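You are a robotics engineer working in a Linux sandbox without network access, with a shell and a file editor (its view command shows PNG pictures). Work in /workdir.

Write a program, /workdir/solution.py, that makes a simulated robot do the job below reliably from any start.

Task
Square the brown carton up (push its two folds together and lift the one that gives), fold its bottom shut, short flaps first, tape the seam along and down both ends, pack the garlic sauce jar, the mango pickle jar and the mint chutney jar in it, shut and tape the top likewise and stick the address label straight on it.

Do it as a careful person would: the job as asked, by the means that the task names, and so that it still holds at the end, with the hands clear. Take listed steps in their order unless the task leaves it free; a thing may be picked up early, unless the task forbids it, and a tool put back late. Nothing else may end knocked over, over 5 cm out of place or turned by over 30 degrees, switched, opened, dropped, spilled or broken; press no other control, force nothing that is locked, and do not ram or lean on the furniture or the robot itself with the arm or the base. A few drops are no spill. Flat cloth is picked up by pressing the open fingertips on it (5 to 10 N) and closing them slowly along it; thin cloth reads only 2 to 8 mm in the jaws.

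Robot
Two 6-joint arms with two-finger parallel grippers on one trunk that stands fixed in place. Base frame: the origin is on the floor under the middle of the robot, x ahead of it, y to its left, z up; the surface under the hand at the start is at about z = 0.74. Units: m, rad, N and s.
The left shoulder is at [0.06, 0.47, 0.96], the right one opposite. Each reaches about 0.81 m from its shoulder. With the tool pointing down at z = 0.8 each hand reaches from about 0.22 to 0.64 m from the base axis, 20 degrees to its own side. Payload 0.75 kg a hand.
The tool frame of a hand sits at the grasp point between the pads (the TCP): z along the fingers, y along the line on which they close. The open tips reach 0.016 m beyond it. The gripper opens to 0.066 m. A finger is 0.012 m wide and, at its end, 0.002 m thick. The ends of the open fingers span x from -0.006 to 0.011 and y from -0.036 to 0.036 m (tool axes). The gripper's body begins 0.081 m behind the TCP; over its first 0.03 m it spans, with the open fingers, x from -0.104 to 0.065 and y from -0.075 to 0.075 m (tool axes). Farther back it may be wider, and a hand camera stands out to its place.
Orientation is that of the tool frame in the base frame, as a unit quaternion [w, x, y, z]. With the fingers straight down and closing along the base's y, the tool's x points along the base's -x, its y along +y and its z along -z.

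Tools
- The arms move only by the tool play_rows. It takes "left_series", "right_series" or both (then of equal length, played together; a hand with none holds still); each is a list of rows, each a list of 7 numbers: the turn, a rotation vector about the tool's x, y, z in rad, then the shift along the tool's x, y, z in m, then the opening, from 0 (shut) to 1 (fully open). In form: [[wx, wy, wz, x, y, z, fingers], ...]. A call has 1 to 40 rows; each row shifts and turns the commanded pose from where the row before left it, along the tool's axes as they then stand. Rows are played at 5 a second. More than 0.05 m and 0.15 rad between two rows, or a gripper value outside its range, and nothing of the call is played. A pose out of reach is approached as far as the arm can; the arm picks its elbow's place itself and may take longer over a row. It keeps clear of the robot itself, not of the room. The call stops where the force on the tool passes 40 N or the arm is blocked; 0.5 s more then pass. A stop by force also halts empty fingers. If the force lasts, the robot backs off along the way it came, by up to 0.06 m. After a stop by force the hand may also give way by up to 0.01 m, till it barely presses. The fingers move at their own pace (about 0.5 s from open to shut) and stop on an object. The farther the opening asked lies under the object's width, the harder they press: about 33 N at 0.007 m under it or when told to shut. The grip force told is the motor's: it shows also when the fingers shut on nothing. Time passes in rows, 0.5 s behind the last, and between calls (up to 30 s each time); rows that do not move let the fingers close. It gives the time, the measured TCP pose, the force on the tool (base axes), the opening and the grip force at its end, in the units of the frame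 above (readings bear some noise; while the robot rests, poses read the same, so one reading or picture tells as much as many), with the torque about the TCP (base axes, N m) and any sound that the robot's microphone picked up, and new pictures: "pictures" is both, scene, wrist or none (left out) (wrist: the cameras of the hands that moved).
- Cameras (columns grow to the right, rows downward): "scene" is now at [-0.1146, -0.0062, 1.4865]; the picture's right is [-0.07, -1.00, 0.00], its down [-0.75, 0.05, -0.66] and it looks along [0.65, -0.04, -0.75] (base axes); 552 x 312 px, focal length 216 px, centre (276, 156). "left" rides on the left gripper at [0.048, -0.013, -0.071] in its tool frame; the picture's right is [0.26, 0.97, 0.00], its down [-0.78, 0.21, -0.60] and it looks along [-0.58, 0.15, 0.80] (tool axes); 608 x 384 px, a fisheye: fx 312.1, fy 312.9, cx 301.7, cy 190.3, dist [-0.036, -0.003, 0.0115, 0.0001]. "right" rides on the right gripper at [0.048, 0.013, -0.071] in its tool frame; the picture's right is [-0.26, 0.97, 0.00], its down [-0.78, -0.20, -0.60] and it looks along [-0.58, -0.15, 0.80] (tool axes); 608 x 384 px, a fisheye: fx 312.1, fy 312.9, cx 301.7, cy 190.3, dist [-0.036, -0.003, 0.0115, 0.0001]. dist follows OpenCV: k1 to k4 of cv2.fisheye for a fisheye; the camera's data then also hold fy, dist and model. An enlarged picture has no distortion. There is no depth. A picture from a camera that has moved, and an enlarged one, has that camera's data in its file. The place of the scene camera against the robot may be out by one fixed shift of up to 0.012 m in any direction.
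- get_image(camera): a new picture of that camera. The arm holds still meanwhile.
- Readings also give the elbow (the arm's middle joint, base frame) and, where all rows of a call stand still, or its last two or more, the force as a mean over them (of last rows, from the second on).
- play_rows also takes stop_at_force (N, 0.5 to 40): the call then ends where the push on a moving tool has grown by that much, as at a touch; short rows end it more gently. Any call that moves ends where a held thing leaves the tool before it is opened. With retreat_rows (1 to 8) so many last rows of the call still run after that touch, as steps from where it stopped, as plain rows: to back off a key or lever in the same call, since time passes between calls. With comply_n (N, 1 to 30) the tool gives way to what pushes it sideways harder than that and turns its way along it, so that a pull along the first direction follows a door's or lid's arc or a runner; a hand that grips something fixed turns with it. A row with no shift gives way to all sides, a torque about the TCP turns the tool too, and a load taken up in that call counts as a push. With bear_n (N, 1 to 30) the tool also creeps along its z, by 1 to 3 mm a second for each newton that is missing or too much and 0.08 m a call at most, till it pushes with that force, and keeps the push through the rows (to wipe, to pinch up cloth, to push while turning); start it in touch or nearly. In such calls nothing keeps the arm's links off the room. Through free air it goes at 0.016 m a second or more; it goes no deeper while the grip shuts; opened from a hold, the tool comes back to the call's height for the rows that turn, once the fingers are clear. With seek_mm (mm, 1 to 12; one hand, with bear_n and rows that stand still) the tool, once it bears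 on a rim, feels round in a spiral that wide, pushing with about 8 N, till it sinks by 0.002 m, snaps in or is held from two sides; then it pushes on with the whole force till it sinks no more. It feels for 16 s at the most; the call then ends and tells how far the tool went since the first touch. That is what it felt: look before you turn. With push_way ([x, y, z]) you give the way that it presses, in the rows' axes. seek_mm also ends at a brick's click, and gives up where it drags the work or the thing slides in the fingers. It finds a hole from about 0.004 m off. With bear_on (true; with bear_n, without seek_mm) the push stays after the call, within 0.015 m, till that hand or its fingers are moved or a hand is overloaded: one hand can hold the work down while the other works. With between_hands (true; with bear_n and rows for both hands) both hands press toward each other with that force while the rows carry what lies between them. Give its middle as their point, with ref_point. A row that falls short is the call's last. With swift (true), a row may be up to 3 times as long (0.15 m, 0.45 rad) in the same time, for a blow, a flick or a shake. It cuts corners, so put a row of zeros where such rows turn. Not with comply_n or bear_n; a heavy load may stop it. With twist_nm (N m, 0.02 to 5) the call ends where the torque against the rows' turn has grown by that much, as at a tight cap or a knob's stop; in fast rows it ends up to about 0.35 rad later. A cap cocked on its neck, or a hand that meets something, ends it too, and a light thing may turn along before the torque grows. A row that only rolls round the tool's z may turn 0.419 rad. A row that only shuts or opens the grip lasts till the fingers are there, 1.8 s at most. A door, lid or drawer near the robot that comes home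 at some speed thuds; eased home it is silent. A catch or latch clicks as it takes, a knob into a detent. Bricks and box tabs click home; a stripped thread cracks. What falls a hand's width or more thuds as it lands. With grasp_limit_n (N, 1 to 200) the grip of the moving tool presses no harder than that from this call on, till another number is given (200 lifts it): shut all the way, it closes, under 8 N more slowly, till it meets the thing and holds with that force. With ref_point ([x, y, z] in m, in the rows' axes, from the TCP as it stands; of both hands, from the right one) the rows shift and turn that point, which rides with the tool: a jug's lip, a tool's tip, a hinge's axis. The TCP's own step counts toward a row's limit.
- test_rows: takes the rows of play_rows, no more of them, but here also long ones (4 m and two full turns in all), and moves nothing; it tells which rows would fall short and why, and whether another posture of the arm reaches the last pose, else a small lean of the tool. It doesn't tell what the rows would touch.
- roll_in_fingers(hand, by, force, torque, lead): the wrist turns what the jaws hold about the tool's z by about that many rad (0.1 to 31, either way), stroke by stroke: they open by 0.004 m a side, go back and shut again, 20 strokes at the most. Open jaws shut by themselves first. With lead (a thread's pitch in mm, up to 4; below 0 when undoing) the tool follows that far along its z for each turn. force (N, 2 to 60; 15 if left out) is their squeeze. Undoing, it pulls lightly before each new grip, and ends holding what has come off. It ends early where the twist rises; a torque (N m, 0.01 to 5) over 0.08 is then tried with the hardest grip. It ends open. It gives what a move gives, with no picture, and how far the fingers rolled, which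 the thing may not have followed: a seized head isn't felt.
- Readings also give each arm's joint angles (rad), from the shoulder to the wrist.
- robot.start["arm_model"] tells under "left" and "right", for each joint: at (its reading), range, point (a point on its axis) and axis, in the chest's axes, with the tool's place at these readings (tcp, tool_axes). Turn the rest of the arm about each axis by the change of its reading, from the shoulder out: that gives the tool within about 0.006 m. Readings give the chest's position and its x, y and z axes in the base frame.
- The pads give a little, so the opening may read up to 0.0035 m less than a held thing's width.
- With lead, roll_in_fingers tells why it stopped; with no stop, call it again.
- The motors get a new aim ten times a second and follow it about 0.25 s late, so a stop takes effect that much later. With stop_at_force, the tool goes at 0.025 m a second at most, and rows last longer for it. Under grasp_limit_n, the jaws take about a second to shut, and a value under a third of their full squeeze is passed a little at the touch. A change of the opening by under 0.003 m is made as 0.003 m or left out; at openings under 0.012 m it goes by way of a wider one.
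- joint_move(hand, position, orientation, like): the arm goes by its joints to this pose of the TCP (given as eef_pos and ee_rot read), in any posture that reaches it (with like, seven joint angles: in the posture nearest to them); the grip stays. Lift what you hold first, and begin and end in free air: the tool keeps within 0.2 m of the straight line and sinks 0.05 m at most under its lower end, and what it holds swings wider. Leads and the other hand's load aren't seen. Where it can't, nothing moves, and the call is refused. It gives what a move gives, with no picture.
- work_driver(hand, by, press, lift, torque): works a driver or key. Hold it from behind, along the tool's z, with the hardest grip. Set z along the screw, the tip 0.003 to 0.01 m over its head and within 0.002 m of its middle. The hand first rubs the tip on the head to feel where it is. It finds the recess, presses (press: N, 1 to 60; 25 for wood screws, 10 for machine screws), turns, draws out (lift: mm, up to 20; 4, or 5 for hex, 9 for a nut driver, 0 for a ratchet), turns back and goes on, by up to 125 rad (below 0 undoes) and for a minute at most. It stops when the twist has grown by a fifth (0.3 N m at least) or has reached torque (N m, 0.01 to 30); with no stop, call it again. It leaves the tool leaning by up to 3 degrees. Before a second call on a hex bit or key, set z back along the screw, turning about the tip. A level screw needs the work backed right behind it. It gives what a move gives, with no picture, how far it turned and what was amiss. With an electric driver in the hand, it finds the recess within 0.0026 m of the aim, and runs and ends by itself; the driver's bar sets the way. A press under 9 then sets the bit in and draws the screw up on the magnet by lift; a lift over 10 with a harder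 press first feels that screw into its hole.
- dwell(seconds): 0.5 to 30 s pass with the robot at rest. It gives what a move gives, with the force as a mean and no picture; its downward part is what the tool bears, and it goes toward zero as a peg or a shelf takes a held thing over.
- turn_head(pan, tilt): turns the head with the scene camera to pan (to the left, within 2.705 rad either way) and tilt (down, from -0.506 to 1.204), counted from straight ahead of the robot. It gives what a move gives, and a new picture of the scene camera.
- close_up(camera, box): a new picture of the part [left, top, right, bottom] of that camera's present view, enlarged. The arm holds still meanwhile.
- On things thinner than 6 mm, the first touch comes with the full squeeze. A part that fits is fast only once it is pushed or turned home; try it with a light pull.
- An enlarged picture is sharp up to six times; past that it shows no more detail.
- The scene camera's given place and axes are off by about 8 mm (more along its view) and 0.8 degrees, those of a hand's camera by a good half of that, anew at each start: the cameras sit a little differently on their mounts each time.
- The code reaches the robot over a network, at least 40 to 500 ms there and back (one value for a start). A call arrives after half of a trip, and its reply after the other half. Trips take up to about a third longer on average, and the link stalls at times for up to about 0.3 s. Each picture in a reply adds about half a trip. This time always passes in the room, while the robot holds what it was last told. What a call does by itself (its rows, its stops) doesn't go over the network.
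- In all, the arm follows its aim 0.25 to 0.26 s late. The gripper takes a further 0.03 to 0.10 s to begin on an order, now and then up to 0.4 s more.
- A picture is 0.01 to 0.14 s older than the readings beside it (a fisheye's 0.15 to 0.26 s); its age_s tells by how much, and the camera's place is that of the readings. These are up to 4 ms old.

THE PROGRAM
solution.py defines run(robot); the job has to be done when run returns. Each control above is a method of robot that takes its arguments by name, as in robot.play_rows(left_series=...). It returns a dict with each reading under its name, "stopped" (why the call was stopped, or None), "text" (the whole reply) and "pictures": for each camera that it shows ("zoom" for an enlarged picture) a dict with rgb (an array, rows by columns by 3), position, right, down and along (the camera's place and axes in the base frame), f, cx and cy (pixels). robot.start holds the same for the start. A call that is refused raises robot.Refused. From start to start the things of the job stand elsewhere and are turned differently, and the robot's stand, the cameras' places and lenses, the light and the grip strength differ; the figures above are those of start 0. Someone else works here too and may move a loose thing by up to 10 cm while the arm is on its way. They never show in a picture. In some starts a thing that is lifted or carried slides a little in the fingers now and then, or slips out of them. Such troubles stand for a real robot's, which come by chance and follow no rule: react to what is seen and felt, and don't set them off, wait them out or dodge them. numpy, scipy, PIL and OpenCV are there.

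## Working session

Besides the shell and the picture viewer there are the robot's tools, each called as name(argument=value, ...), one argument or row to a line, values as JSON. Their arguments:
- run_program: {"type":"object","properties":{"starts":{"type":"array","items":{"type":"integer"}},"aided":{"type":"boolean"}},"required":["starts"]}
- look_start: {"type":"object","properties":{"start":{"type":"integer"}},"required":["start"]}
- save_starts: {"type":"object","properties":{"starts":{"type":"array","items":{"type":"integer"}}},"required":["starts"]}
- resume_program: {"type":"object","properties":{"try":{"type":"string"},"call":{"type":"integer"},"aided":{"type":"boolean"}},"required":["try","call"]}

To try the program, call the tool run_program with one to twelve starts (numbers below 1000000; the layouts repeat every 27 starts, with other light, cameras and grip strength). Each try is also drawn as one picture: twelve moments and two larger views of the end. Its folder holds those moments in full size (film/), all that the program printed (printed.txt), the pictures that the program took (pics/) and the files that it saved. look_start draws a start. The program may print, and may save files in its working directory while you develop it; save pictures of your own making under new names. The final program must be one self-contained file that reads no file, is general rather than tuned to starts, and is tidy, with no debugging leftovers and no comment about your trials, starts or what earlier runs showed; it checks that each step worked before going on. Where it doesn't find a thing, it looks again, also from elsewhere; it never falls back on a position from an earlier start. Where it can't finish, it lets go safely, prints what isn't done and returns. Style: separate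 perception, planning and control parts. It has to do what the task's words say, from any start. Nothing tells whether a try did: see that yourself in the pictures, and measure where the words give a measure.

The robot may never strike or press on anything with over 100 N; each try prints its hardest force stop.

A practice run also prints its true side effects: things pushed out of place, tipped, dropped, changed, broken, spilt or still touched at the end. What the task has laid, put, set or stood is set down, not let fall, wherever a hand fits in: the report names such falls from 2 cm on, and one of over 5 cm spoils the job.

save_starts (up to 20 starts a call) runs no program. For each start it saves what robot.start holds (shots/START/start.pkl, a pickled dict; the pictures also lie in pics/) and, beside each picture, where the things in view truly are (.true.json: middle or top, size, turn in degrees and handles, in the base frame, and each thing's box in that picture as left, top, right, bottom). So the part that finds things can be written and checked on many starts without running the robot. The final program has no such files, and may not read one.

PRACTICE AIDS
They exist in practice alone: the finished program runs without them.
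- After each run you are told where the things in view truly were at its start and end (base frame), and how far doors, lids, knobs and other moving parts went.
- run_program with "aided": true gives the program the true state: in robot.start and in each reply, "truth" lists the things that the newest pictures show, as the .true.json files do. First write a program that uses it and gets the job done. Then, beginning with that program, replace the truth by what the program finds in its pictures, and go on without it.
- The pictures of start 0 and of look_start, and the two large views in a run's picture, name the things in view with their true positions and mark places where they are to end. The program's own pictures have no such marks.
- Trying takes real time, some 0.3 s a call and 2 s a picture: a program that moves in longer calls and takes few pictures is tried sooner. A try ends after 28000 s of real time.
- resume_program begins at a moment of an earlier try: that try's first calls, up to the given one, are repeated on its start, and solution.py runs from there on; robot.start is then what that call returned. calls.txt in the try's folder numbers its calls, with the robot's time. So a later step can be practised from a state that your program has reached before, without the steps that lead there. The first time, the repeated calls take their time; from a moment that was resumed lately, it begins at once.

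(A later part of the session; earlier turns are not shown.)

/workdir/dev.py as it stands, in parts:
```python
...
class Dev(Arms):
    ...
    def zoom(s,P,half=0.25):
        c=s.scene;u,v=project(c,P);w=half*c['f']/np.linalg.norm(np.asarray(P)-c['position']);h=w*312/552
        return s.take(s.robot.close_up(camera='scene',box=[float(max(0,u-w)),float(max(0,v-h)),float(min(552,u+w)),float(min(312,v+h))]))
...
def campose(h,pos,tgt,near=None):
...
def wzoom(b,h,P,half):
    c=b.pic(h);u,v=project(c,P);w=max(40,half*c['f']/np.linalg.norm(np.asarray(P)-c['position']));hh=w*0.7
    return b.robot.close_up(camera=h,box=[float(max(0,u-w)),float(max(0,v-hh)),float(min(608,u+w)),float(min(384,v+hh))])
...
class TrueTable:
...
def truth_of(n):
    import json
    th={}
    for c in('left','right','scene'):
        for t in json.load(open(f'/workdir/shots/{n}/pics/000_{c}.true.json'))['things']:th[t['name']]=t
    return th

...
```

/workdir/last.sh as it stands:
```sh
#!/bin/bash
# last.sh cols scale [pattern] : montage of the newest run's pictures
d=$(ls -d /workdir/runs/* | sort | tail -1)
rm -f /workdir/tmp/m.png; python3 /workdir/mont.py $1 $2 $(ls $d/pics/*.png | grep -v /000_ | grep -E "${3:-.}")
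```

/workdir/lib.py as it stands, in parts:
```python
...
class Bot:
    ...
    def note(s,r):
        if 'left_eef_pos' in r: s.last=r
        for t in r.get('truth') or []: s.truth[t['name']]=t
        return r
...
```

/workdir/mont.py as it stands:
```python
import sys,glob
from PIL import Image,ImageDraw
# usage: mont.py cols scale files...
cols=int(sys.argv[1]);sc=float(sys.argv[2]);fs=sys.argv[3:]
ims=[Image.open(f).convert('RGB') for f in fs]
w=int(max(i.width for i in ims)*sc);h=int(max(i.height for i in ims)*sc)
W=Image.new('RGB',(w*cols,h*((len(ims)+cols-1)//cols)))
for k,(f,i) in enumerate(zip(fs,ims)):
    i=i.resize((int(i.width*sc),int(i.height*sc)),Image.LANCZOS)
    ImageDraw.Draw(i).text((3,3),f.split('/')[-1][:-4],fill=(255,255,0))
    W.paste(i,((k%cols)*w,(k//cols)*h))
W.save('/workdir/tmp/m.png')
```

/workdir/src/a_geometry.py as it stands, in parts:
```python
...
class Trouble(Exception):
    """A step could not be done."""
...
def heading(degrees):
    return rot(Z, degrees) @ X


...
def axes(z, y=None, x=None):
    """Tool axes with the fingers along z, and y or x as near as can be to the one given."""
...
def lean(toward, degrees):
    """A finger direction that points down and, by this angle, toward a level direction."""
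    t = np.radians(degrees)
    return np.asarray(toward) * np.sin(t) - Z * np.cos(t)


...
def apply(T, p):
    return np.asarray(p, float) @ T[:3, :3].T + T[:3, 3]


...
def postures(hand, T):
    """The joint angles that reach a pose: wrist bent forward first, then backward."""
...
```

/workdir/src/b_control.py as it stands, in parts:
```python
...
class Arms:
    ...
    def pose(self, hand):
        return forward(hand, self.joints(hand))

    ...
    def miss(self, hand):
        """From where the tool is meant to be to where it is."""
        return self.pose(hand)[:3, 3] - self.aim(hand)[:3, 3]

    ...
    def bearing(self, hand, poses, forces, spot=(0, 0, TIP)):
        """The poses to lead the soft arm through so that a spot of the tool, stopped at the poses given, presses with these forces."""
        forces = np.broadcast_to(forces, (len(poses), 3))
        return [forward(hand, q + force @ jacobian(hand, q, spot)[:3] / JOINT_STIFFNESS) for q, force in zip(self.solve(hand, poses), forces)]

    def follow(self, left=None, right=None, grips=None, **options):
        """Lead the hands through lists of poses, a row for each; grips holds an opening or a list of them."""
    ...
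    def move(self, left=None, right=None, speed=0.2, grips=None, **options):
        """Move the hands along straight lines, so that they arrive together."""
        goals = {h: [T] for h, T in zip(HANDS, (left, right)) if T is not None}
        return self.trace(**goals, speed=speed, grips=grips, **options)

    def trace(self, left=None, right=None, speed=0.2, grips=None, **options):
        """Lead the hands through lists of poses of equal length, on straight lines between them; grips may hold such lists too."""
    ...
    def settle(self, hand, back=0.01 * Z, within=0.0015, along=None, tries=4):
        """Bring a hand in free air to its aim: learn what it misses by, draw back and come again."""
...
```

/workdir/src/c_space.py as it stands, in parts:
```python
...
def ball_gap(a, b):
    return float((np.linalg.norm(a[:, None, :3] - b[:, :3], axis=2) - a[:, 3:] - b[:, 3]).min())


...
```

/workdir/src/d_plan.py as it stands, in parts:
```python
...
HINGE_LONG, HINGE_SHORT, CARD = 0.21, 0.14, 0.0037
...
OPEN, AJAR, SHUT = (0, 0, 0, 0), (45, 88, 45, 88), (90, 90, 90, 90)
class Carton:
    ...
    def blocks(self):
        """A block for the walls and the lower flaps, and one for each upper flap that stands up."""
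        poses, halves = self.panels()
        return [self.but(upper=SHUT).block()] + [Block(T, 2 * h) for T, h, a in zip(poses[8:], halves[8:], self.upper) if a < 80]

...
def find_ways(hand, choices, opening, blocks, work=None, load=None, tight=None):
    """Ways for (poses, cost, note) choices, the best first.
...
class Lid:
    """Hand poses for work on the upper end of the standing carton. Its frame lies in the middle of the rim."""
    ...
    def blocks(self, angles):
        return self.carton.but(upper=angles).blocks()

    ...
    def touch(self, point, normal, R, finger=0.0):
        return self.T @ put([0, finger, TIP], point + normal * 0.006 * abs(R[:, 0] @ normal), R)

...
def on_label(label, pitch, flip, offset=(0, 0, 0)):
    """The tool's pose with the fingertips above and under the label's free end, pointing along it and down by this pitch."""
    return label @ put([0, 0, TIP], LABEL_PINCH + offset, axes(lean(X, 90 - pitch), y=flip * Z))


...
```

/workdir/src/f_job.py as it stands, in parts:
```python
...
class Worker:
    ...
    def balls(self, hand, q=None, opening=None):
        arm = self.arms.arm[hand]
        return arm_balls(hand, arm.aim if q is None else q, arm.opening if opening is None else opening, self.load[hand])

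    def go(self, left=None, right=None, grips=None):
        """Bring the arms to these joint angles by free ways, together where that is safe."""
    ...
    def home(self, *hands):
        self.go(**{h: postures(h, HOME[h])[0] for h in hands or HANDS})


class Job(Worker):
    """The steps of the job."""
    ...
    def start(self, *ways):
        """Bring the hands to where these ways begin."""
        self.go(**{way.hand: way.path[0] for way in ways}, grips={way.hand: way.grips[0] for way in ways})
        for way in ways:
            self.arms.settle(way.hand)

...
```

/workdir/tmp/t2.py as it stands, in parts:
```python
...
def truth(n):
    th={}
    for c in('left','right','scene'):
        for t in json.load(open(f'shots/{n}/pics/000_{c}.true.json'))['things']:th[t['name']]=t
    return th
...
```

resume_program(
  try="078_start0",
  call=470,
  aided=true,
)

```text
start 0: the program ran to its end; ended at 909 s after 22 calls; force stops 0; side effects: parcel label is still touched; picture: runs/079_start0/film.png
truly, at the start (base frame, m): brown carton middle [0.442, -0.068, 0.742], turned -69.0 degrees; garlic sauce jar middle [0.42, 0.348, 0.782], turned -90.0 degrees; brown carton inside top [0.401, -0.085, 0.813], turned -69.0 degrees; mango pickle jar middle [0.42, 0.268, 0.782], turned -90.0 degrees; mint chutney jar middle [0.42, 0.188, 0.782], turned -90.0 degrees; address label middle [0.56, 0.224, 0.815], turned -101.0 degrees; brown carton left bottom flap middle [0.353, -0.066, 0.748], turned to 0.0 degrees (shut 90.0, open 0.0); brown carton front bottom flap middle [0.362, -0.1, 0.742], turned to 0.0 degrees (shut 90.0, open 0.0); brown carton left wall middle [0.429, -0.036, 0.748], turned to 2.0 degrees (shut 90.0, open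 0.0); brown carton left top flap middle [0.506, -0.006, 0.748], turned to 0.0 degrees (shut 90.0, open 0.0); brown carton front top flap middle [0.523, -0.037, 0.742], turned to 0.0 degrees (shut 90.0, open 0.0); brown carton back bottom flap middle [0.413, -0.23, 0.751], turned to 0.0 degrees (shut 90.0, open 0.0); brown carton back wall middle [0.493, -0.199, 0.751], turned to 178.0 degrees (shut 90.0, open 0.0); preserves board middle [0.42, 0.268, 0.744], turned -90.0 degrees; brown carton back top flap middle [0.574, -0.167, 0.751], turned to 0.0 degrees (shut 90.0, open 0.0); label feeder middle [0.592, 0.217, 0.777], turned -101.0 degrees
truly, at the end (base frame, m): brown carton middle [0.437, -0.084, 0.792], turned -43.0 degrees; address label middle [0.416, -0.114, 0.851], turned -133.0 degrees; brown carton front top flap middle [0.413, -0.11, 0.843], turned to 90.3 degrees (shut 90.0, open 0.0); brown carton back top flap middle [0.368, -0.166, 0.843], turned to 89.9 degrees (shut 90.0, open 0.0); brown carton left wall middle [0.312, -0.065, 0.792], turned to 87.7 degrees (shut 90.0, open 0.0); brown carton back wall middle [0.343, -0.192, 0.792], turned to 92.3 degrees (shut 90.0, open 0.0); brown carton right top flap middle [0.442, -0.187, 0.839], turned to 90.0 degrees (shut 90.0, open 0.0); brown carton right wall middle [0.468, -0.211, 0.792], turned to 87.7 degrees (shut 90.0, open 0.0); red tape gun middle [0.494, -0.482, 0.769], turned 17.0 degrees; preserves board middle [0.42, 0.268, 0.744], turned -90.0 degrees; label feeder middle [0.592, 0.217, 0.777], turned -101.0 degrees; carton leaflet middle [0.802, -0.165, 0.873], turned -102.0 degrees
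truly, parts that move: brown carton left bottom flap turns from 90 (shut) to 0 (open) degrees: 0 at the start, 0 to 0 on the way, 0 at the end; brown carton front bottom flap turns from 90 (shut) to 0 (open) degrees: 0 at the start, 0 to 0 on the way, 0 at the end; brown carton left wall turns from 90 (shut) to 0 (open) degrees: 2 at the start, 2 to 87.7 on the way, 87.7 at the end; brown carton left top flap turns from 90 (shut) to 0 (open) degrees: 0 at the start, 0 to 90 on the way, 90 at the end; brown carton front top flap turns from 90 (shut) to 0 (open) degrees: 0 at the start, 0 to 90.3 on the way, 90.3 at the end; brown carton back bottom flap turns from 90 (shut) to 0 (open) degrees: 0 at the start, 0 to 0 on the way, 0 at the end; brown carton back wall turns from 90 (shut) to 0 (open) degrees: 178 at the start, 92.3 to 178 on the way, 92.3 at the end; brown carton back top flap turns from 90 (shut) to 0 (open) degrees: 0 at the start, 0 to 90 on the way, 89.9 at the end
 [(None, 0.91), (None, 0.91)]
over 0.0 [] [ 1.  0. -0.] [ 1. 34. 41.] -43.0 32 [0.858, 0.908]
2 0.0 [] [ 1.  2. -1.] [ 2. 35. 24.] -43.0 27 [0.844, 0.888]
3 0.0 [] [ 1.  2. -1.] [ 3. 36. 17.] -43.0 17 [0.844, 0.874]
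4 0.0 [] [1. 1. 0.] [ 2. 35. 10.] -43.0 2 [0.844, 0.86]
5 0.0 [] [3. 1. 5.] [ 2. 35.  9.] -43.0 1 [0.844, 0.857]
saved laid t 908.0
```

```bash
cd /workdir && ls runs/079_start0/pics/*.png | tail -16 | xargs -n1 basename | tr '\n' ' '; f=($(ls runs/079_start0/pics/*zoom.png)); python3 mont.py 3 0.75 ${f[0]} ${f[3]} ${f[5]} ${f[7]} ${f[8]} ${f[9]}; tail -1 runs/079_start0/calls.txt
```

```text
539_left.png 540_zoom.png 544_zoom.png 547_zoom.png 548_right.png 549_zoom.png 551_zoom.png 552_right.png 553_zoom.png 555_zoom.png 556_right.png 557_zoom.png 559_zoom.png 560_right.png 561_zoom.png 492 908.6 s close_up
```

View /workdir/tmp/m.png

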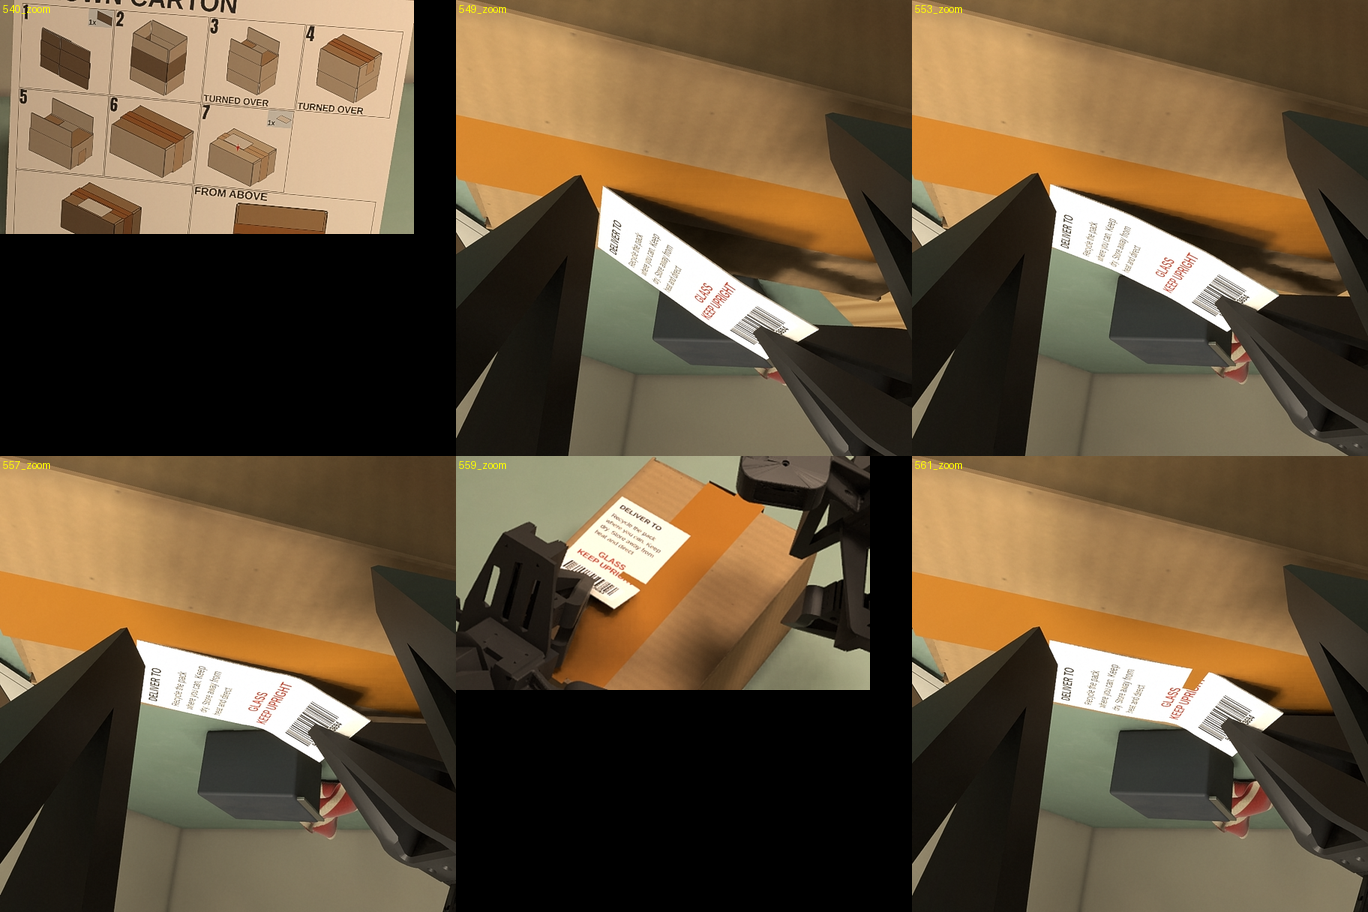

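```bash
cd /workdir && cat >> src/d_plan.py <<'E'


def plan_label(carton, flip, blocks):
    """The left hand's way for laying the label on the lid and letting go, and the right hand's for pressing it on."""
    lid, best = Lid(carton), []
    flat = lid.blocks(SHUT)
    steps = ((0.006, 0.09), (0.006, 0.05), (0.005, 0.035), (0.003, 0.022), (0.001, 0.011), (0.001, 0.014), (-0.03, 0.024), (-0.06, 0.07))
    for side in (0.033, -0.033):
        place = lid.T @ pose([0, side, CARD / 2], np.eye(3))
        lays = find_ways("left", [([on_label(place, 22, flip, (x, 0, z)) for x, z in steps], 0, place)], [0] * 5 + [0.2] * 3, blocks, [flat] * len(steps))
        choices = []
        for turn, slant, way in itertools.product((90, 120, 150, 180), (15, 30), (1, -1)):
            R = axes(lean(heading(turn), slant), x=way * heading(turn))
            spots = [(0.03, 0.05), (0.03, 0.0), (0.03, 0.012), (0.0, 0.012), (0.0, 0.0)]
            spots += [(x, h) for x, h in ((0.0, 0.012), (-0.033, 0.015), (-0.033, 0.0), (-0.033, 0.05))]
            choices.append(([lid.touch(np.array([x, side, CARD / 2 + h]), Z, R) for x, h in spots], 0.01 * slant, (turn, slant, way)))
        presses = find_ways("right", choices, 0.45, blocks, [flat] * 9)
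        for lay, press in itertools.product(lays[:2], presses[:12]):
            gap = ball_gap(np.vstack(lay.balls[4:]), np.vstack(press.balls[:5]))
            best.append((min(lay.merit, press.merit, gap / 0.02), lay, press))
    merit, lay, press = max(best, key=lambda b: b[0], default=(-1, None, None))
    if merit < -0.3:
        raise Trouble("the hands find no way to put the label on")
    return lay, press
E
cat > solution.py <<'E'
import sys
sys.path.insert(0,'/workdir')
from dev import *
def run(robot):
    b=Dev(robot,'/workdir/runs/078_start0/peeled.pkl');tab=TrueTable(b,b.mem['carton']);j=Job(b,tab);tab.jars={}
    j.load['left']=np.array([[0,y,z,0.035] for y in(0,) for z in(0.03,0.07)])
    lid=Lid(tab.carton);flip=b.mem['note'][1]
    def rep(t,z=True):
        if z:b.zoom(lid.T[:3,3],0.13)
        l=b.truth['address label'];print(t,b.gap('left'),b.heard,(b.miss('left')*1e3).round(),(apply(np.linalg.inv(lid.T),l['centre'])*1e3).round(),l['yaw']+90,l['tilt'],l['foot_top_z']);b.heard=[]
    lay,press=plan_label(tab.carton,flip,tab.blocks());print(lay.merit,press.merit,press.note,apply(np.linalg.inv(lid.T),lay.note[:3,3]))
    j.go(left=lay.path[0]);b.move(left=lay.poses[1]);b.settle('left');j.load['left']=None
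    b.trace(left=lay.poses[2:5],speed=0.04);rep('laid')
    j.start(press)
    def push(i):b.trace(right=[press.poses[i]]+b.bearing('right',[press.poses[i]],-8*Z),speed=0.04)
    push(1);b.trace(right=press.poses[2:4],speed=0.05);push(4);rep('held')
    b.follow(left=[lay.poses[5]]*3,grips={'left':0.2});rep('open')
    b.move(left=lay.poses[6],speed=0.03);rep('out')
    b.move(left=lay.poses[7],speed=0.08);j.home('left');rep('away')
    b.trace(right=press.poses[5:7],speed=0.05);push(7);b.move(right=press.poses[8],speed=0.06);j.home();rep('done')
    T=campose('right',apply(lid.T,[-0.03,-0.2,0.05]),lid.T[:3,3]);j.go(right=postures('right',T)[0]);wzoom(b,'right',lay.note[:3,3],0.09);j.home()
E
python3 fake.py 0 runs/078_start0/peeled.pkl | cut -c1-150
```

```text
0.9320100383880291 0.85 (150, 15, 1) [0.     0.033  0.0018]
laid 0.0 [] [-0.  0. -0.] [-129.  377.   59.] -11.0 40 [0.87, 0.931]
held 0.0 [] [-0.  0. -0.] [-129.  377.   59.] -11.0 40 [0.87, 0.931]
open 0.013200000000000002 [] [0. 0. 0.] [-129.  377.   59.] -11.0 40 [0.87, 0.931]
out 0.013200000000000002 [] [ 0. -0.  0.] [-129.  377.   59.] -11.0 40 [0.87, 0.931]
away 0.013200000000000002 [] [-0.  0.  0.] [-129.  377.   59.] -11.0 40 [0.87, 0.931]
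done 0.013200000000000002 [] [-0.  0.  0.] [-129.  377.   59.] -11.0 40 [0.87, 0.931]
dry run ok: t=41 calls=18
```

resume_program(
  try="078_start0",
  call=470,
  aided=true,
)

```text
start 0: the program ran to its end; ended at 945 s after 33 calls; force stops 0; side effects: none; picture: runs/080_start0/film.png
truly, at the start (base frame, m): brown carton middle [0.442, -0.068, 0.742], turned -69.0 degrees; garlic sauce jar middle [0.42, 0.348, 0.782], turned -90.0 degrees; brown carton inside top [0.401, -0.085, 0.813], turned -69.0 degrees; mango pickle jar middle [0.42, 0.268, 0.782], turned -90.0 degrees; mint chutney jar middle [0.42, 0.188, 0.782], turned -90.0 degrees; address label middle [0.56, 0.224, 0.815], turned -101.0 degrees; brown carton left bottom flap middle [0.353, -0.066, 0.748], turned to 0.0 degrees (shut 90.0, open 0.0); brown carton front bottom flap middle [0.362, -0.1, 0.742], turned to 0.0 degrees (shut 90.0, open 0.0); brown carton left wall middle [0.429, -0.036, 0.748], turned to 2.0 degrees (shut 90.0, open 0.0); brown carton left top flap middle [0.506, -0.006, 0.748], turned to 0.0 degrees (shut 90.0, open 0.0); brown carton front top flap middle [0.523, -0.037, 0.742], turned to 0.0 degrees (shut 90.0, open 0.0); brown carton back bottom flap middle [0.413, -0.23, 0.751], turned to 0.0 degrees (shut 90.0, open 0.0); brown carton back wall middle [0.493, -0.199, 0.751], turned to 178.0 degrees (shut 90.0, open 0.0); preserves board middle [0.42, 0.268, 0.744], turned -90.0 degrees; brown carton back top flap middle [0.574, -0.167, 0.751], turned to 0.0 degrees (shut 90.0, open 0.0); label feeder middle [0.592, 0.217, 0.777], turned -101.0 degrees
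truly, at the end (base frame, m): brown carton middle [0.437, -0.082, 0.792], turned -43.0 degrees; address label middle [0.415, -0.114, 0.845], turned -133.0 degrees; striped tea towel middle [0.016, 0.63, 0.987], its own corners [[0.157, 0.637, 0.862], [-0.118, 0.643, 0.861], [-0.118, 0.621, 0.87], [0.156, 0.625, 0.869]], 6% lying open; brown carton back top flap middle [0.367, -0.165, 0.843], turned to 89.7 degrees (shut 90.0, open 0.0); brown carton back wall middle [0.343, -0.191, 0.792], turned to 92.4 degrees (shut 90.0, open 0.0); brown carton right top flap middle [0.441, -0.186, 0.839], turned to 90.0 degrees (shut 90.0, open 0.0); preserves board middle [0.42, 0.268, 0.744], turned -90.0 degrees; red tape gun middle [0.494, -0.482, 0.769], turned 17.0 degrees; brown carton right wall middle [0.468, -0.21, 0.792], turned to 87.6 degrees (shut 90.0, open 0.0); brown carton left top flap middle [0.339, -0.087, 0.839], turned to 90.0 degrees (shut 90.0, open 0.0); brown carton front top flap middle [0.412, -0.108, 0.843], turned to 90.3 degrees (shut 90.0, open 0.0)
truly, parts that move: brown carton left bottom flap turns from 90 (shut) to 0 (open) degrees: 0 at the start, 0 to 0 on the way, 0 at the end; brown carton front bottom flap turns from 90 (shut) to 0 (open) degrees: 0 at the start, 0 to 0 on the way, 0 at the end; brown carton left wall turns from 90 (shut) to 0 (open) degrees: 2 at the start, 2 to 87.7 on the way, 87.6 at the end; brown carton left top flap turns from 90 (shut) to 0 (open) degrees: 0 at the start, 0 to 90 on the way, 90 at the end; brown carton front top flap turns from 90 (shut) to 0 (open) degrees: 0 at the start, 0 to 90.3 on the way, 90.3 at the end; brown carton back bottom flap turns from 90 (shut) to 0 (open) degrees: 0 at the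 start, 0 to 90 on the way, 90 at the end; brown carton back wall turns from 90 (shut) to 0 (open) degrees: 178 at the start, 92.3 to 178 on the way, 92.4 at the end; brown carton back top flap turns from 90 (shut) to 0 (open) degrees: 0 at the start, 0 to 90 on the way, 89.7 at the end
0.9320100383880291 0.85 (150, 15, 1) [0.     0.033  0.0018]
laid 0.0 [] [ 2. -1. -0.] [ 4. 34. 10.] -43.0 1 [0.845, 0.86]
held 0.0 [] [ 3.  0. -2.] [ 3. 35.  9.] -43.0 0 [0.844, 0.857]
open 0.013 [] [ 2.  0. -1.] [ 2. 35.  8.] -43.0 0 [0.844, 0.856]
out 0.013 [] [ 5. -2.  0.] [ 2. 35.  4.] -43.0 0 [0.844, 0.848]
away 0.013 [] [ 3. -0. -0.] [ 2. 35.  4.] -43.0 0 [0.844, 0.847]
done 0.013 [] [ 1. -0. -2.] [ 2. 35.  3.] -43.0 0 [0.844, 0.845]
```

```bash
cd /workdir
./last.sh 4 0.6 zoom
```

```text
(no output)
```

View /workdir/tmp/m.png

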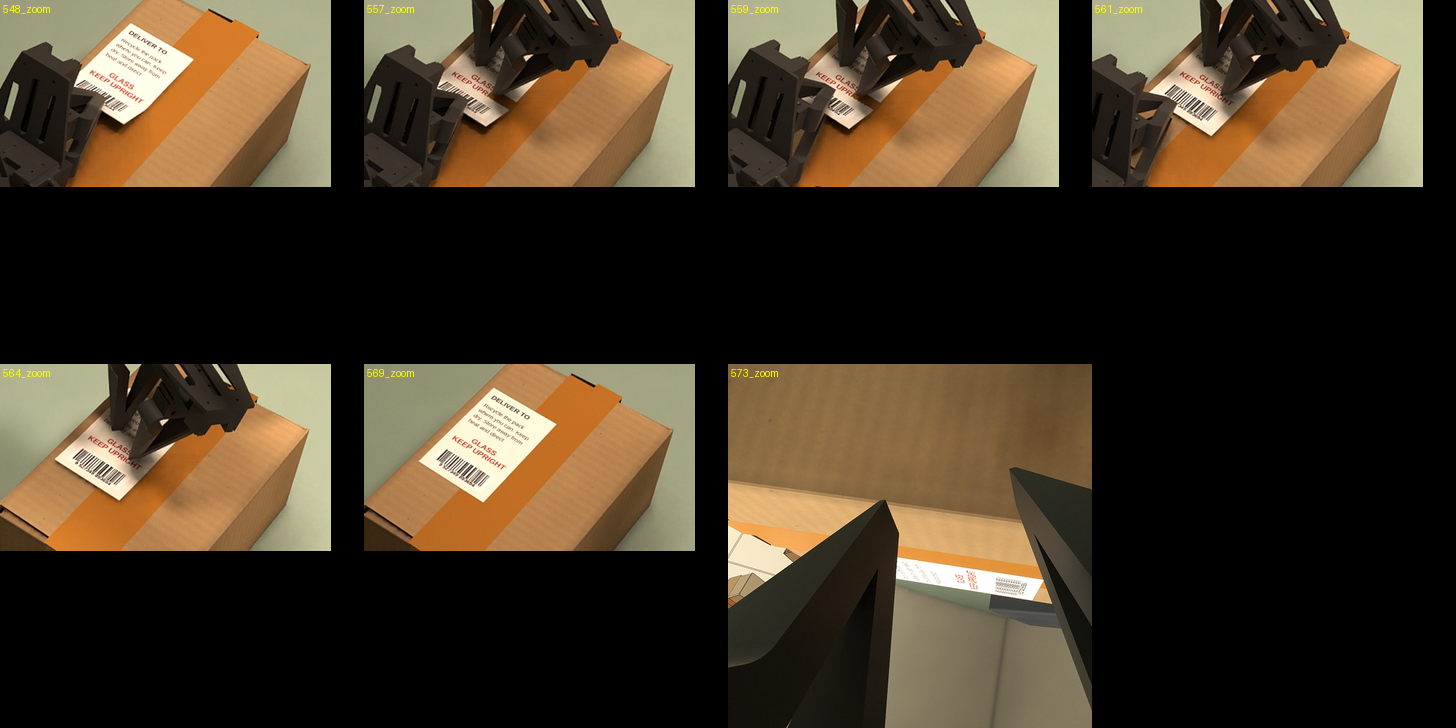

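```bash
cd /workdir && cat runs/044_start0/solution.py tmp/t3.py tmp/t4.py tmp/edges.py; python3 - <<'E'
from dev import *
import collections
C=collections.defaultdict(list)
for n in range(27):
    for k,t in truth_of(n).items():
        if 'brown carton ' in k:continue
        C[k].append(t)
for k,v in C.items():
    c=np.array([t.get('centre',t.get('top')) for t in v]);print(k,len(v),v[0].get('size'),c.min(0),c.max(0))
E
```

```text
import sys
sys.path.insert(0,'/workdir')
from dev import *
def run(robot):
    b=Dev(robot);tab=TrueTable(b);w=Worker(b,tab)
    C,u,a=b.cframe();P=C+0.07*u
    M={}
    for h in HANDS:
        c=robot.start['pictures'][h];M[h]=np.linalg.inv(b.pose(h))@pose(c['position'],np.column_stack([c['right'],c['down'],c['along']]))
    if 'carton leaflet' not in b.truth:b.truth['carton leaflet']=dict(centre=[0.85,P[1],0.87],size=[0.2,0.7,0.27],yaw=0)
    tab.carton_blocks=lambda:[standing(P,0,[0.5,0.7,0.08])]
    w.home();data=[]
    b.take(robot.turn_head(pan=float(np.arctan2(P[1],P[0]+0.1)),tilt=0.9));b.scene=b.reading['pictures']['scene']
    data.append(('scene',None,b.scene));data.append(('scene',None,b.zoom(P,0.36)['pictures']['zoom']))
    rng=np.random.default_rng(1)
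    for h in HANDS:
        qs=[];other=w.balls(OTHER[h])
        while len(qs)<150:
            d=rot(Z,rng.uniform(0,360))@lean(X,rng.uniform(0,55));pos=P-d*rng.uniform(0.22,0.36)
            al=unit(d+rng.normal(size=3)*0.1);R=rot(al,rng.uniform(0,360))@axes(al,x=X+0.01*Y)
            for q in postures(h,pose(pos,R)@np.linalg.inv(M[h])):
                if ease(h,q)>0.1:
                    balls=w.balls(h,q,1)
                    if min(room_gap(balls,tab.blocks()+tab.carton_blocks()),own_gap(h,balls),ball_gap(balls,other))>0.045:qs.append(q)
        qs=np.array(qs);pick=[0];W=np.array([3,3,2,1,1.5,0.6])
        while len(pick)<12:pick.append(int(np.argmax(np.linalg.norm((qs[:,None]-qs[pick])*W,axis=2).min(1))))
        left=[qs[i] for i in pick]
        while left:
            q=left.pop(int(np.argmin([np.abs(x-b.arm[h].aim).sum() for x in left])))
            w.go(**{h:q});b.take(robot.dwell(seconds=0.5));data.append((h,b.joints(h),b.pic(h),b.pose(h),b.arm[h].way.copy()))
        w.home(h)
    pickle.dump(dict(data=data,truth=b.truth,model=robot.start['arm_model']),open('cal.pkl','wb'))
import sys;sys.path.insert(0,'/workdir')
from dev import *
out={}
for n in (0,3,12):
    d=pickle.load(open(f'runs/044_start{n}/cal.pkl','rb'))
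    c=d['truth']['brown carton'];u=heading(c['yaw']);K=lying_flat(np.array(c['centre'])+0.07*u,c['yaw']);P,H=carton_panels(K,2,np.zeros((2,4)))
    ims=[];res=[]
    for rec in d['data'][2:]:
        v=View(rec[2]);t0=time.time()
        S=np.r_[[0.02]*3,[0.05]*3]
        x,N,e,m=fit_outline([v],lambda x:(P,H,[nudged(v.given,x*S)]),6,(50,30,16,8,4,3))
        D=np.linalg.inv(v.given)@v.T;Tt=v.T@np.linalg.inv(v.given)@rec[3]
        print(n,rec[0][0],rec[1].round(1),'n',len(e),m[0][3],'rms %.2f'%np.sqrt(np.mean(e**2)),'dTCP',((Tt-rec[3])[:3,3]*1e3).round(1),'drot(tool)',np.degrees(rot_log(rec[3][:3,:3].T@Tt[:3,:3])).round(1),'sd',(np.sqrt(np.diag(np.linalg.inv(N)))*S*1e3).max().round(1))
        ims.append(draw(v,P,H));res.append((rec[0],rec[1],v.T,v.given,rec[3],rec[4],N))
    out[n]=res
    if n==0:show([ims[i] for i in(0,6,14,19)],2)
pickle.dump(out,open('tmp/calfit.pkl','wb'))
import sys;sys.path.insert(0,'/workdir')
from dev import *
F=pickle.load(open('tmp/calfit.pkl','rb'))
S=np.r_[[0.02]*3,[0.05]*3]
def torques(h,q):
    """rough gravity torques (Nm) about joints"""
    m=MIRROR[h];e,w,T=links(h,q);R0=_rz(m*q[0]);fore=R0@_ry(q[1]+q[2]);R4=fore@_rz(m*q[3])
    ax=[m*Z,R0[:,1],R0[:,1],m*fore[:,2],R4[:,1],m*T[:3,2]];pt=[SHOULDER[h],SHOULDER[h],e,w,w,w]
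    ms=[(0.8,(SHOULDER[h]+e)/2*1.0,2),(0.8,(e+w)/2,3),(0.9,w+0.08*T[:3,2],6)]
    return np.array([sum(np.cross(c-pt[j],-9.81*mm*Z)@ax[j] for mm,c,k in ms if j<k) for j in range(6)])
from a_geometry import _rz,_ry
for n in F:
  d=pickle.load(open(f'runs/044_start{n}/cal.pkl','rb'));c=d['truth']['brown carton'];C=np.array(c['centre'])
  for opts in ('','flex','flex+way','flex+sign','flex+gain','flex+ecc'):
    def f(x,show=False):
        r=[];Dc=turned(np.eye(4),rot_exp(Z*x[2]*0.01),C);Dc[:3,3]+=np.r_[x[:2]*0.0005,0]
        for h,q,T,given,read,way,N in F[n]:
            p=x[4:].reshape(2,-1)[int(h=='right')];M=np.linalg.inv(read)@given;tq=torques(h,q)
            qq=q+p[:6]*[0.015,0.015,0.015,0.05,0.05,0.05]
            if 'flex' in opts:qq=qq+p[12:18]*tq*[0,0.005,0.005,0.03,0.03,0]
            if 'way' in opts:qq=qq+p[18:24]*way*0.01
            if 'sign' in opts:qq=qq+p[18:24]*np.tanh(tq/0.1)*0.01
            if 'gain' in opts:qq=qq+p[18:24]*(q-[0.8,0.6,1.3,0,0,0])*0.02
            if 'ecc' in opts:qq=qq+(p[18:24]*np.sin(q)+p[24:30]*np.cos(q))*0.02
            Tm=np.linalg.inv(Dc)@forward(h,qq)@M@pose(p[6:9]*0.004,rot_exp(p[9:12]*0.006))
            Tm[:3,3]=C+(Tm[:3,3]-C)*(1+0.003*x[3])
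            e=np.r_[Tm[:3,3]-T[:3,3],rot_log(Tm[:3,:3]@T[:3,:3].T)]/S
            r.append(np.linalg.cholesky(N).T@e)
        return np.r_[np.concatenate(r),x]
    s=least_squares(f,np.zeros(4+60));p=s.x[4:].reshape(2,-1)
    print(n,opts.ljust(10),'chi2 %.0f'%(2*s.cost),'carton',s.x[:4].round(1))
    for k in(0,1):print('     off',np.degrees(p[k,:6]*[0.015,0.015,0.015,0.05,0.05,0.05]).round(1),'mount',p[k,6:12].round(1),'flex',p[k,13:17].round(1),p[k,18:24 if 'ecc' not in opts else 30].round(1) if '+' in opts else '')
import sys;sys.path.insert(0,'/workdir')
from dev import *
ims=[];out={}
gx,gy=np.meshgrid(np.arange(0.1,0.9,0.005),np.arange(0.7,-0.8,-0.005),indexing='ij')
for n in range(27):
    st=pickle.load(open(f'/workdir/shots/{n}/start.pkl','rb'));v=View(st['pictures']['scene'])
    px=v.project(np.dstack([gx,gy,gx*0+0.74]));top=v.sample(v.rgb,px);t=v.sample(v.tint,px);lg=v.sample(v.log[...,1],px)
    green=(np.abs(t).sum(2)<0.12)&(lg>3.9)
    first=np.array([gx[np.argmax(c&np.roll(c,-1)&np.roll(c,-2)),0] if c.any() else 9 for c in green.T]);y=gy[0];m=(np.abs(y+0.05)<0.35)&(first<0.45)
    A=np.c_[np.ones(m.sum()),y[m]];w=np.ones(m.sum())
    for _ in range(30):
        p=np.linalg.lstsq(A*w[:,None],first[m]*w,rcond=None)[0];r=first[m]-A@p;w=1/(1+(np.maximum(r,0)/0.005)**2)
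    th=truth_of(n);g=lambda k:th.get(k,{}).get('centre',[0,0,0])[:2]+[th.get(k,{}).get('yaw',0)]
    lf=[k for k in th if 'leaf' in k or 'card' in k or 'instr' in k]
    out[n]=p;print(n,'edge %.3f %+.2f'%tuple(p),'carton',g('brown carton'),'gun',g('red tape gun'),'board',g('preserves board'),'leaf',g(lf[0]) if lf else None)
    ims.append(top[::-1])
pickle.dump(out,open('/workdir/tmp/edges.pkl','wb'));show(ims[:24],4)
brown carton 26 [0.21, 0.101, 0.004] [ 0.399 -0.14   0.742] [0.516 0.023 0.742]
garlic sauce jar 27 [0.048, 0.048, 0.066] [0.302 0.068 0.782] [0.478 0.416 0.782]
mango pickle jar 27 [0.048, 0.048, 0.066] [0.317 0.101 0.782] [0.44  0.337 0.782]
mint chutney jar 27 [0.048, 0.048, 0.066] [0.286 0.069 0.782] [0.457 0.384 0.782]
address label 27 [0.062, 0.1, 0.0] [0.459 0.12  0.815] [0.618 0.35  0.815]
preserves board 27 [0.23, 0.11, 0.009] [0.317 0.101 0.744] [0.44  0.337 0.744]
label feeder 25 [0.12, 0.118, 0.075] [0.492 0.132 0.777] [0.649 0.332 0.777]
red napkin 9 None [0.578 0.426 0.755] [0.628 0.527 0.755]
```

```bash
cd /workdir && cat tmp/lay.py; python3 tmp/lay.py | cut -c1-200; python3 -c "
import json
print(json.load(open('shots/0/pics/000_scene.true.json')).keys())
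print([t['name'] for t in json.load(open('shots/0/pics/000_scene.true.json'))['things']])"; python3 mont.py 3 0.83 shots/{1,2,4,7,12,18,22,26,9}/pics/000_scene.png
```

```text
import sys
sys.path.insert(0,'/workdir')
from dev import *
E=pickle.load(open('/workdir/tmp/edges.pkl','rb'));print(type(E), E if not isinstance(E,dict) else list(E.items())[:2])
for n in range(27):
    t=truth_of(n)
    f=lambda k:('%5.2f %5.2f %4d'%(*t[k]['centre'][:2],t[k]['yaw']) if k in t else '       -        ')
    card=[k for k in t if 'card' in k or 'leaflet' in k or 'sheet' in k]
    print('%2d'%n,'C',f('brown carton'),'| B',f('preserves board'),'| F',f('label feeder'),'| G',f('red tape gun'),'| L',f(card[0]) if card else '-')
print({k:v.get('size') for k,v in truth_of(0).items() if 'carton' not in k})
<class 'dict'> [(0, array([ 0.2598, -0.001 ])), (1, array([0.2715, 0.0117]))]
 0 C  0.44 -0.07  -69 | B  0.42  0.27  -90 | F  0.59  0.22 -101 | G        -         | L -
 1 C  0.47 -0.11  -97 | B  0.40  0.17 -115 | F  0.62  0.17 -105 | G        -         | L -
 2 C  0.50 -0.12  -84 | B  0.43  0.20   80 | F  0.65  0.13  -68 | G        -         | L -
 3 C  0.49 -0.06  -97 | B  0.33  0.34  -81 | F  0.52  0.28  -69 | G        -         | L -
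 4 C  0.44 -0.12  -83 | B  0.33  0.15   88 | F  0.49  0.22  -82 | G        -         | L -
 5 C  0.46 -0.09  -88 | B  0.40  0.22 -101 | F  0.56  0.16  -84 | G        -         | L -
 6 C  0.40 -0.10  -76 | B  0.37  0.25  -75 | F  0.56  0.22  -80 | G        -         | L -
 7 C  0.46  0.01 -129 | B  0.35  0.29  -56 | F  0.55  0.29  -59 | G        -         | L -
 8 C  0.45 -0.02  -78 | B  0.33  0.25   76 | F  0.54  0.33 -123 | G        -         | L -
 9 C  0.46 -0.10 -114 | B  0.34  0.27  -67 | F  0.53  0.21  -93 | G        -         | L -
10 C  0.44 -0.09  -77 | B  0.33  0.31  -93 | F  0.54  0.17 -104 | G        -         | L -
11 C  0.44 -0.06  -65 | B  0.35  0.31 -102 | F  0.56  0.25 -111 | G        -         | L -
12 C  0.40 -0.12  -99 | B  0.35  0.16   95 | F  0.57  0.21  -77 | G        -         | L -
13 C  0.46 -0.12 -102 | B  0.41  0.31   71 | F  0.59  0.19  -87 | G        -         | L -
14 C  0.46 -0.11  -76 | B  0.41  0.27   65 | F  0.60  0.13  -94 | G        -         | L -
15 C  0.43  0.02  -96 | B  0.32  0.28  -96 | F  0.50  0.28  -89 | G        -         | L -
16 C  0.43 -0.05 -112 | B  0.34  0.30  137 | F        -         | G        -         | L -
17 C  0.47 -0.10  -62 | B  0.40  0.24 -101 | F  0.60  0.16  -80 | G        -         | L -
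18 C  0.46 -0.13 -109 | B  0.40  0.10 -176 | F  0.63  0.19  -96 | G        -         | L -
19 C  0.52 -0.03  -96 | B  0.33  0.26  -98 | F  0.52  0.26  -86 | G        -         | L -
20 C        -         | B  0.44  0.22   77 | F  0.63  0.24  -62 | G        -         | L -
21 C  0.41 -0.12  -65 | B  0.38  0.25  -88 | F  0.56  0.17 -104 | G        -         | L -
22 C  0.45 -0.10  -82 | B  0.38  0.16   76 | F  0.56  0.26 -114 | G        -         | L -
23 C  0.40 -0.09  -63 | B  0.37  0.21  107 | F  0.55  0.27 -103 | G        -         | L -
24 C  0.43 -0.08  -69 | B  0.32  0.24  -98 | F  0.56  0.23 -108 | G        -         | L -
25 C  0.44 -0.07  -93 | B  0.39  0.23  -52 | F        -         | G        -         | L -
26 C  0.42 -0.14 -125 | B  0.36  0.14  -64 | F  0.57  0.20 -124 | G        -         | L -
{'garlic sauce jar': [0.048, 0.048, 0.066], 'mango pickle jar': [0.048, 0.048, 0.066], 'mint chutney jar': [0.048, 0.048, 0.066], 'address label': [0.062, 0.1, 0.0], 'preserves board': [0.23, 0.11, 0.
dict_keys(['time_s', 'things'])
['brown carton', 'garlic sauce jar', 'brown carton inside', 'mango pickle jar', 'mint chutney jar', 'address label', 'brown carton left bottom flap', 'brown carton front bottom flap', 'brown carton left wall', 'brown carton left top flap', 'brown carton front top flap', 'brown carton back bottom flap', 'brown carton back wall', 'preserves board', 'brown carton back top flap', 'label feeder']
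```

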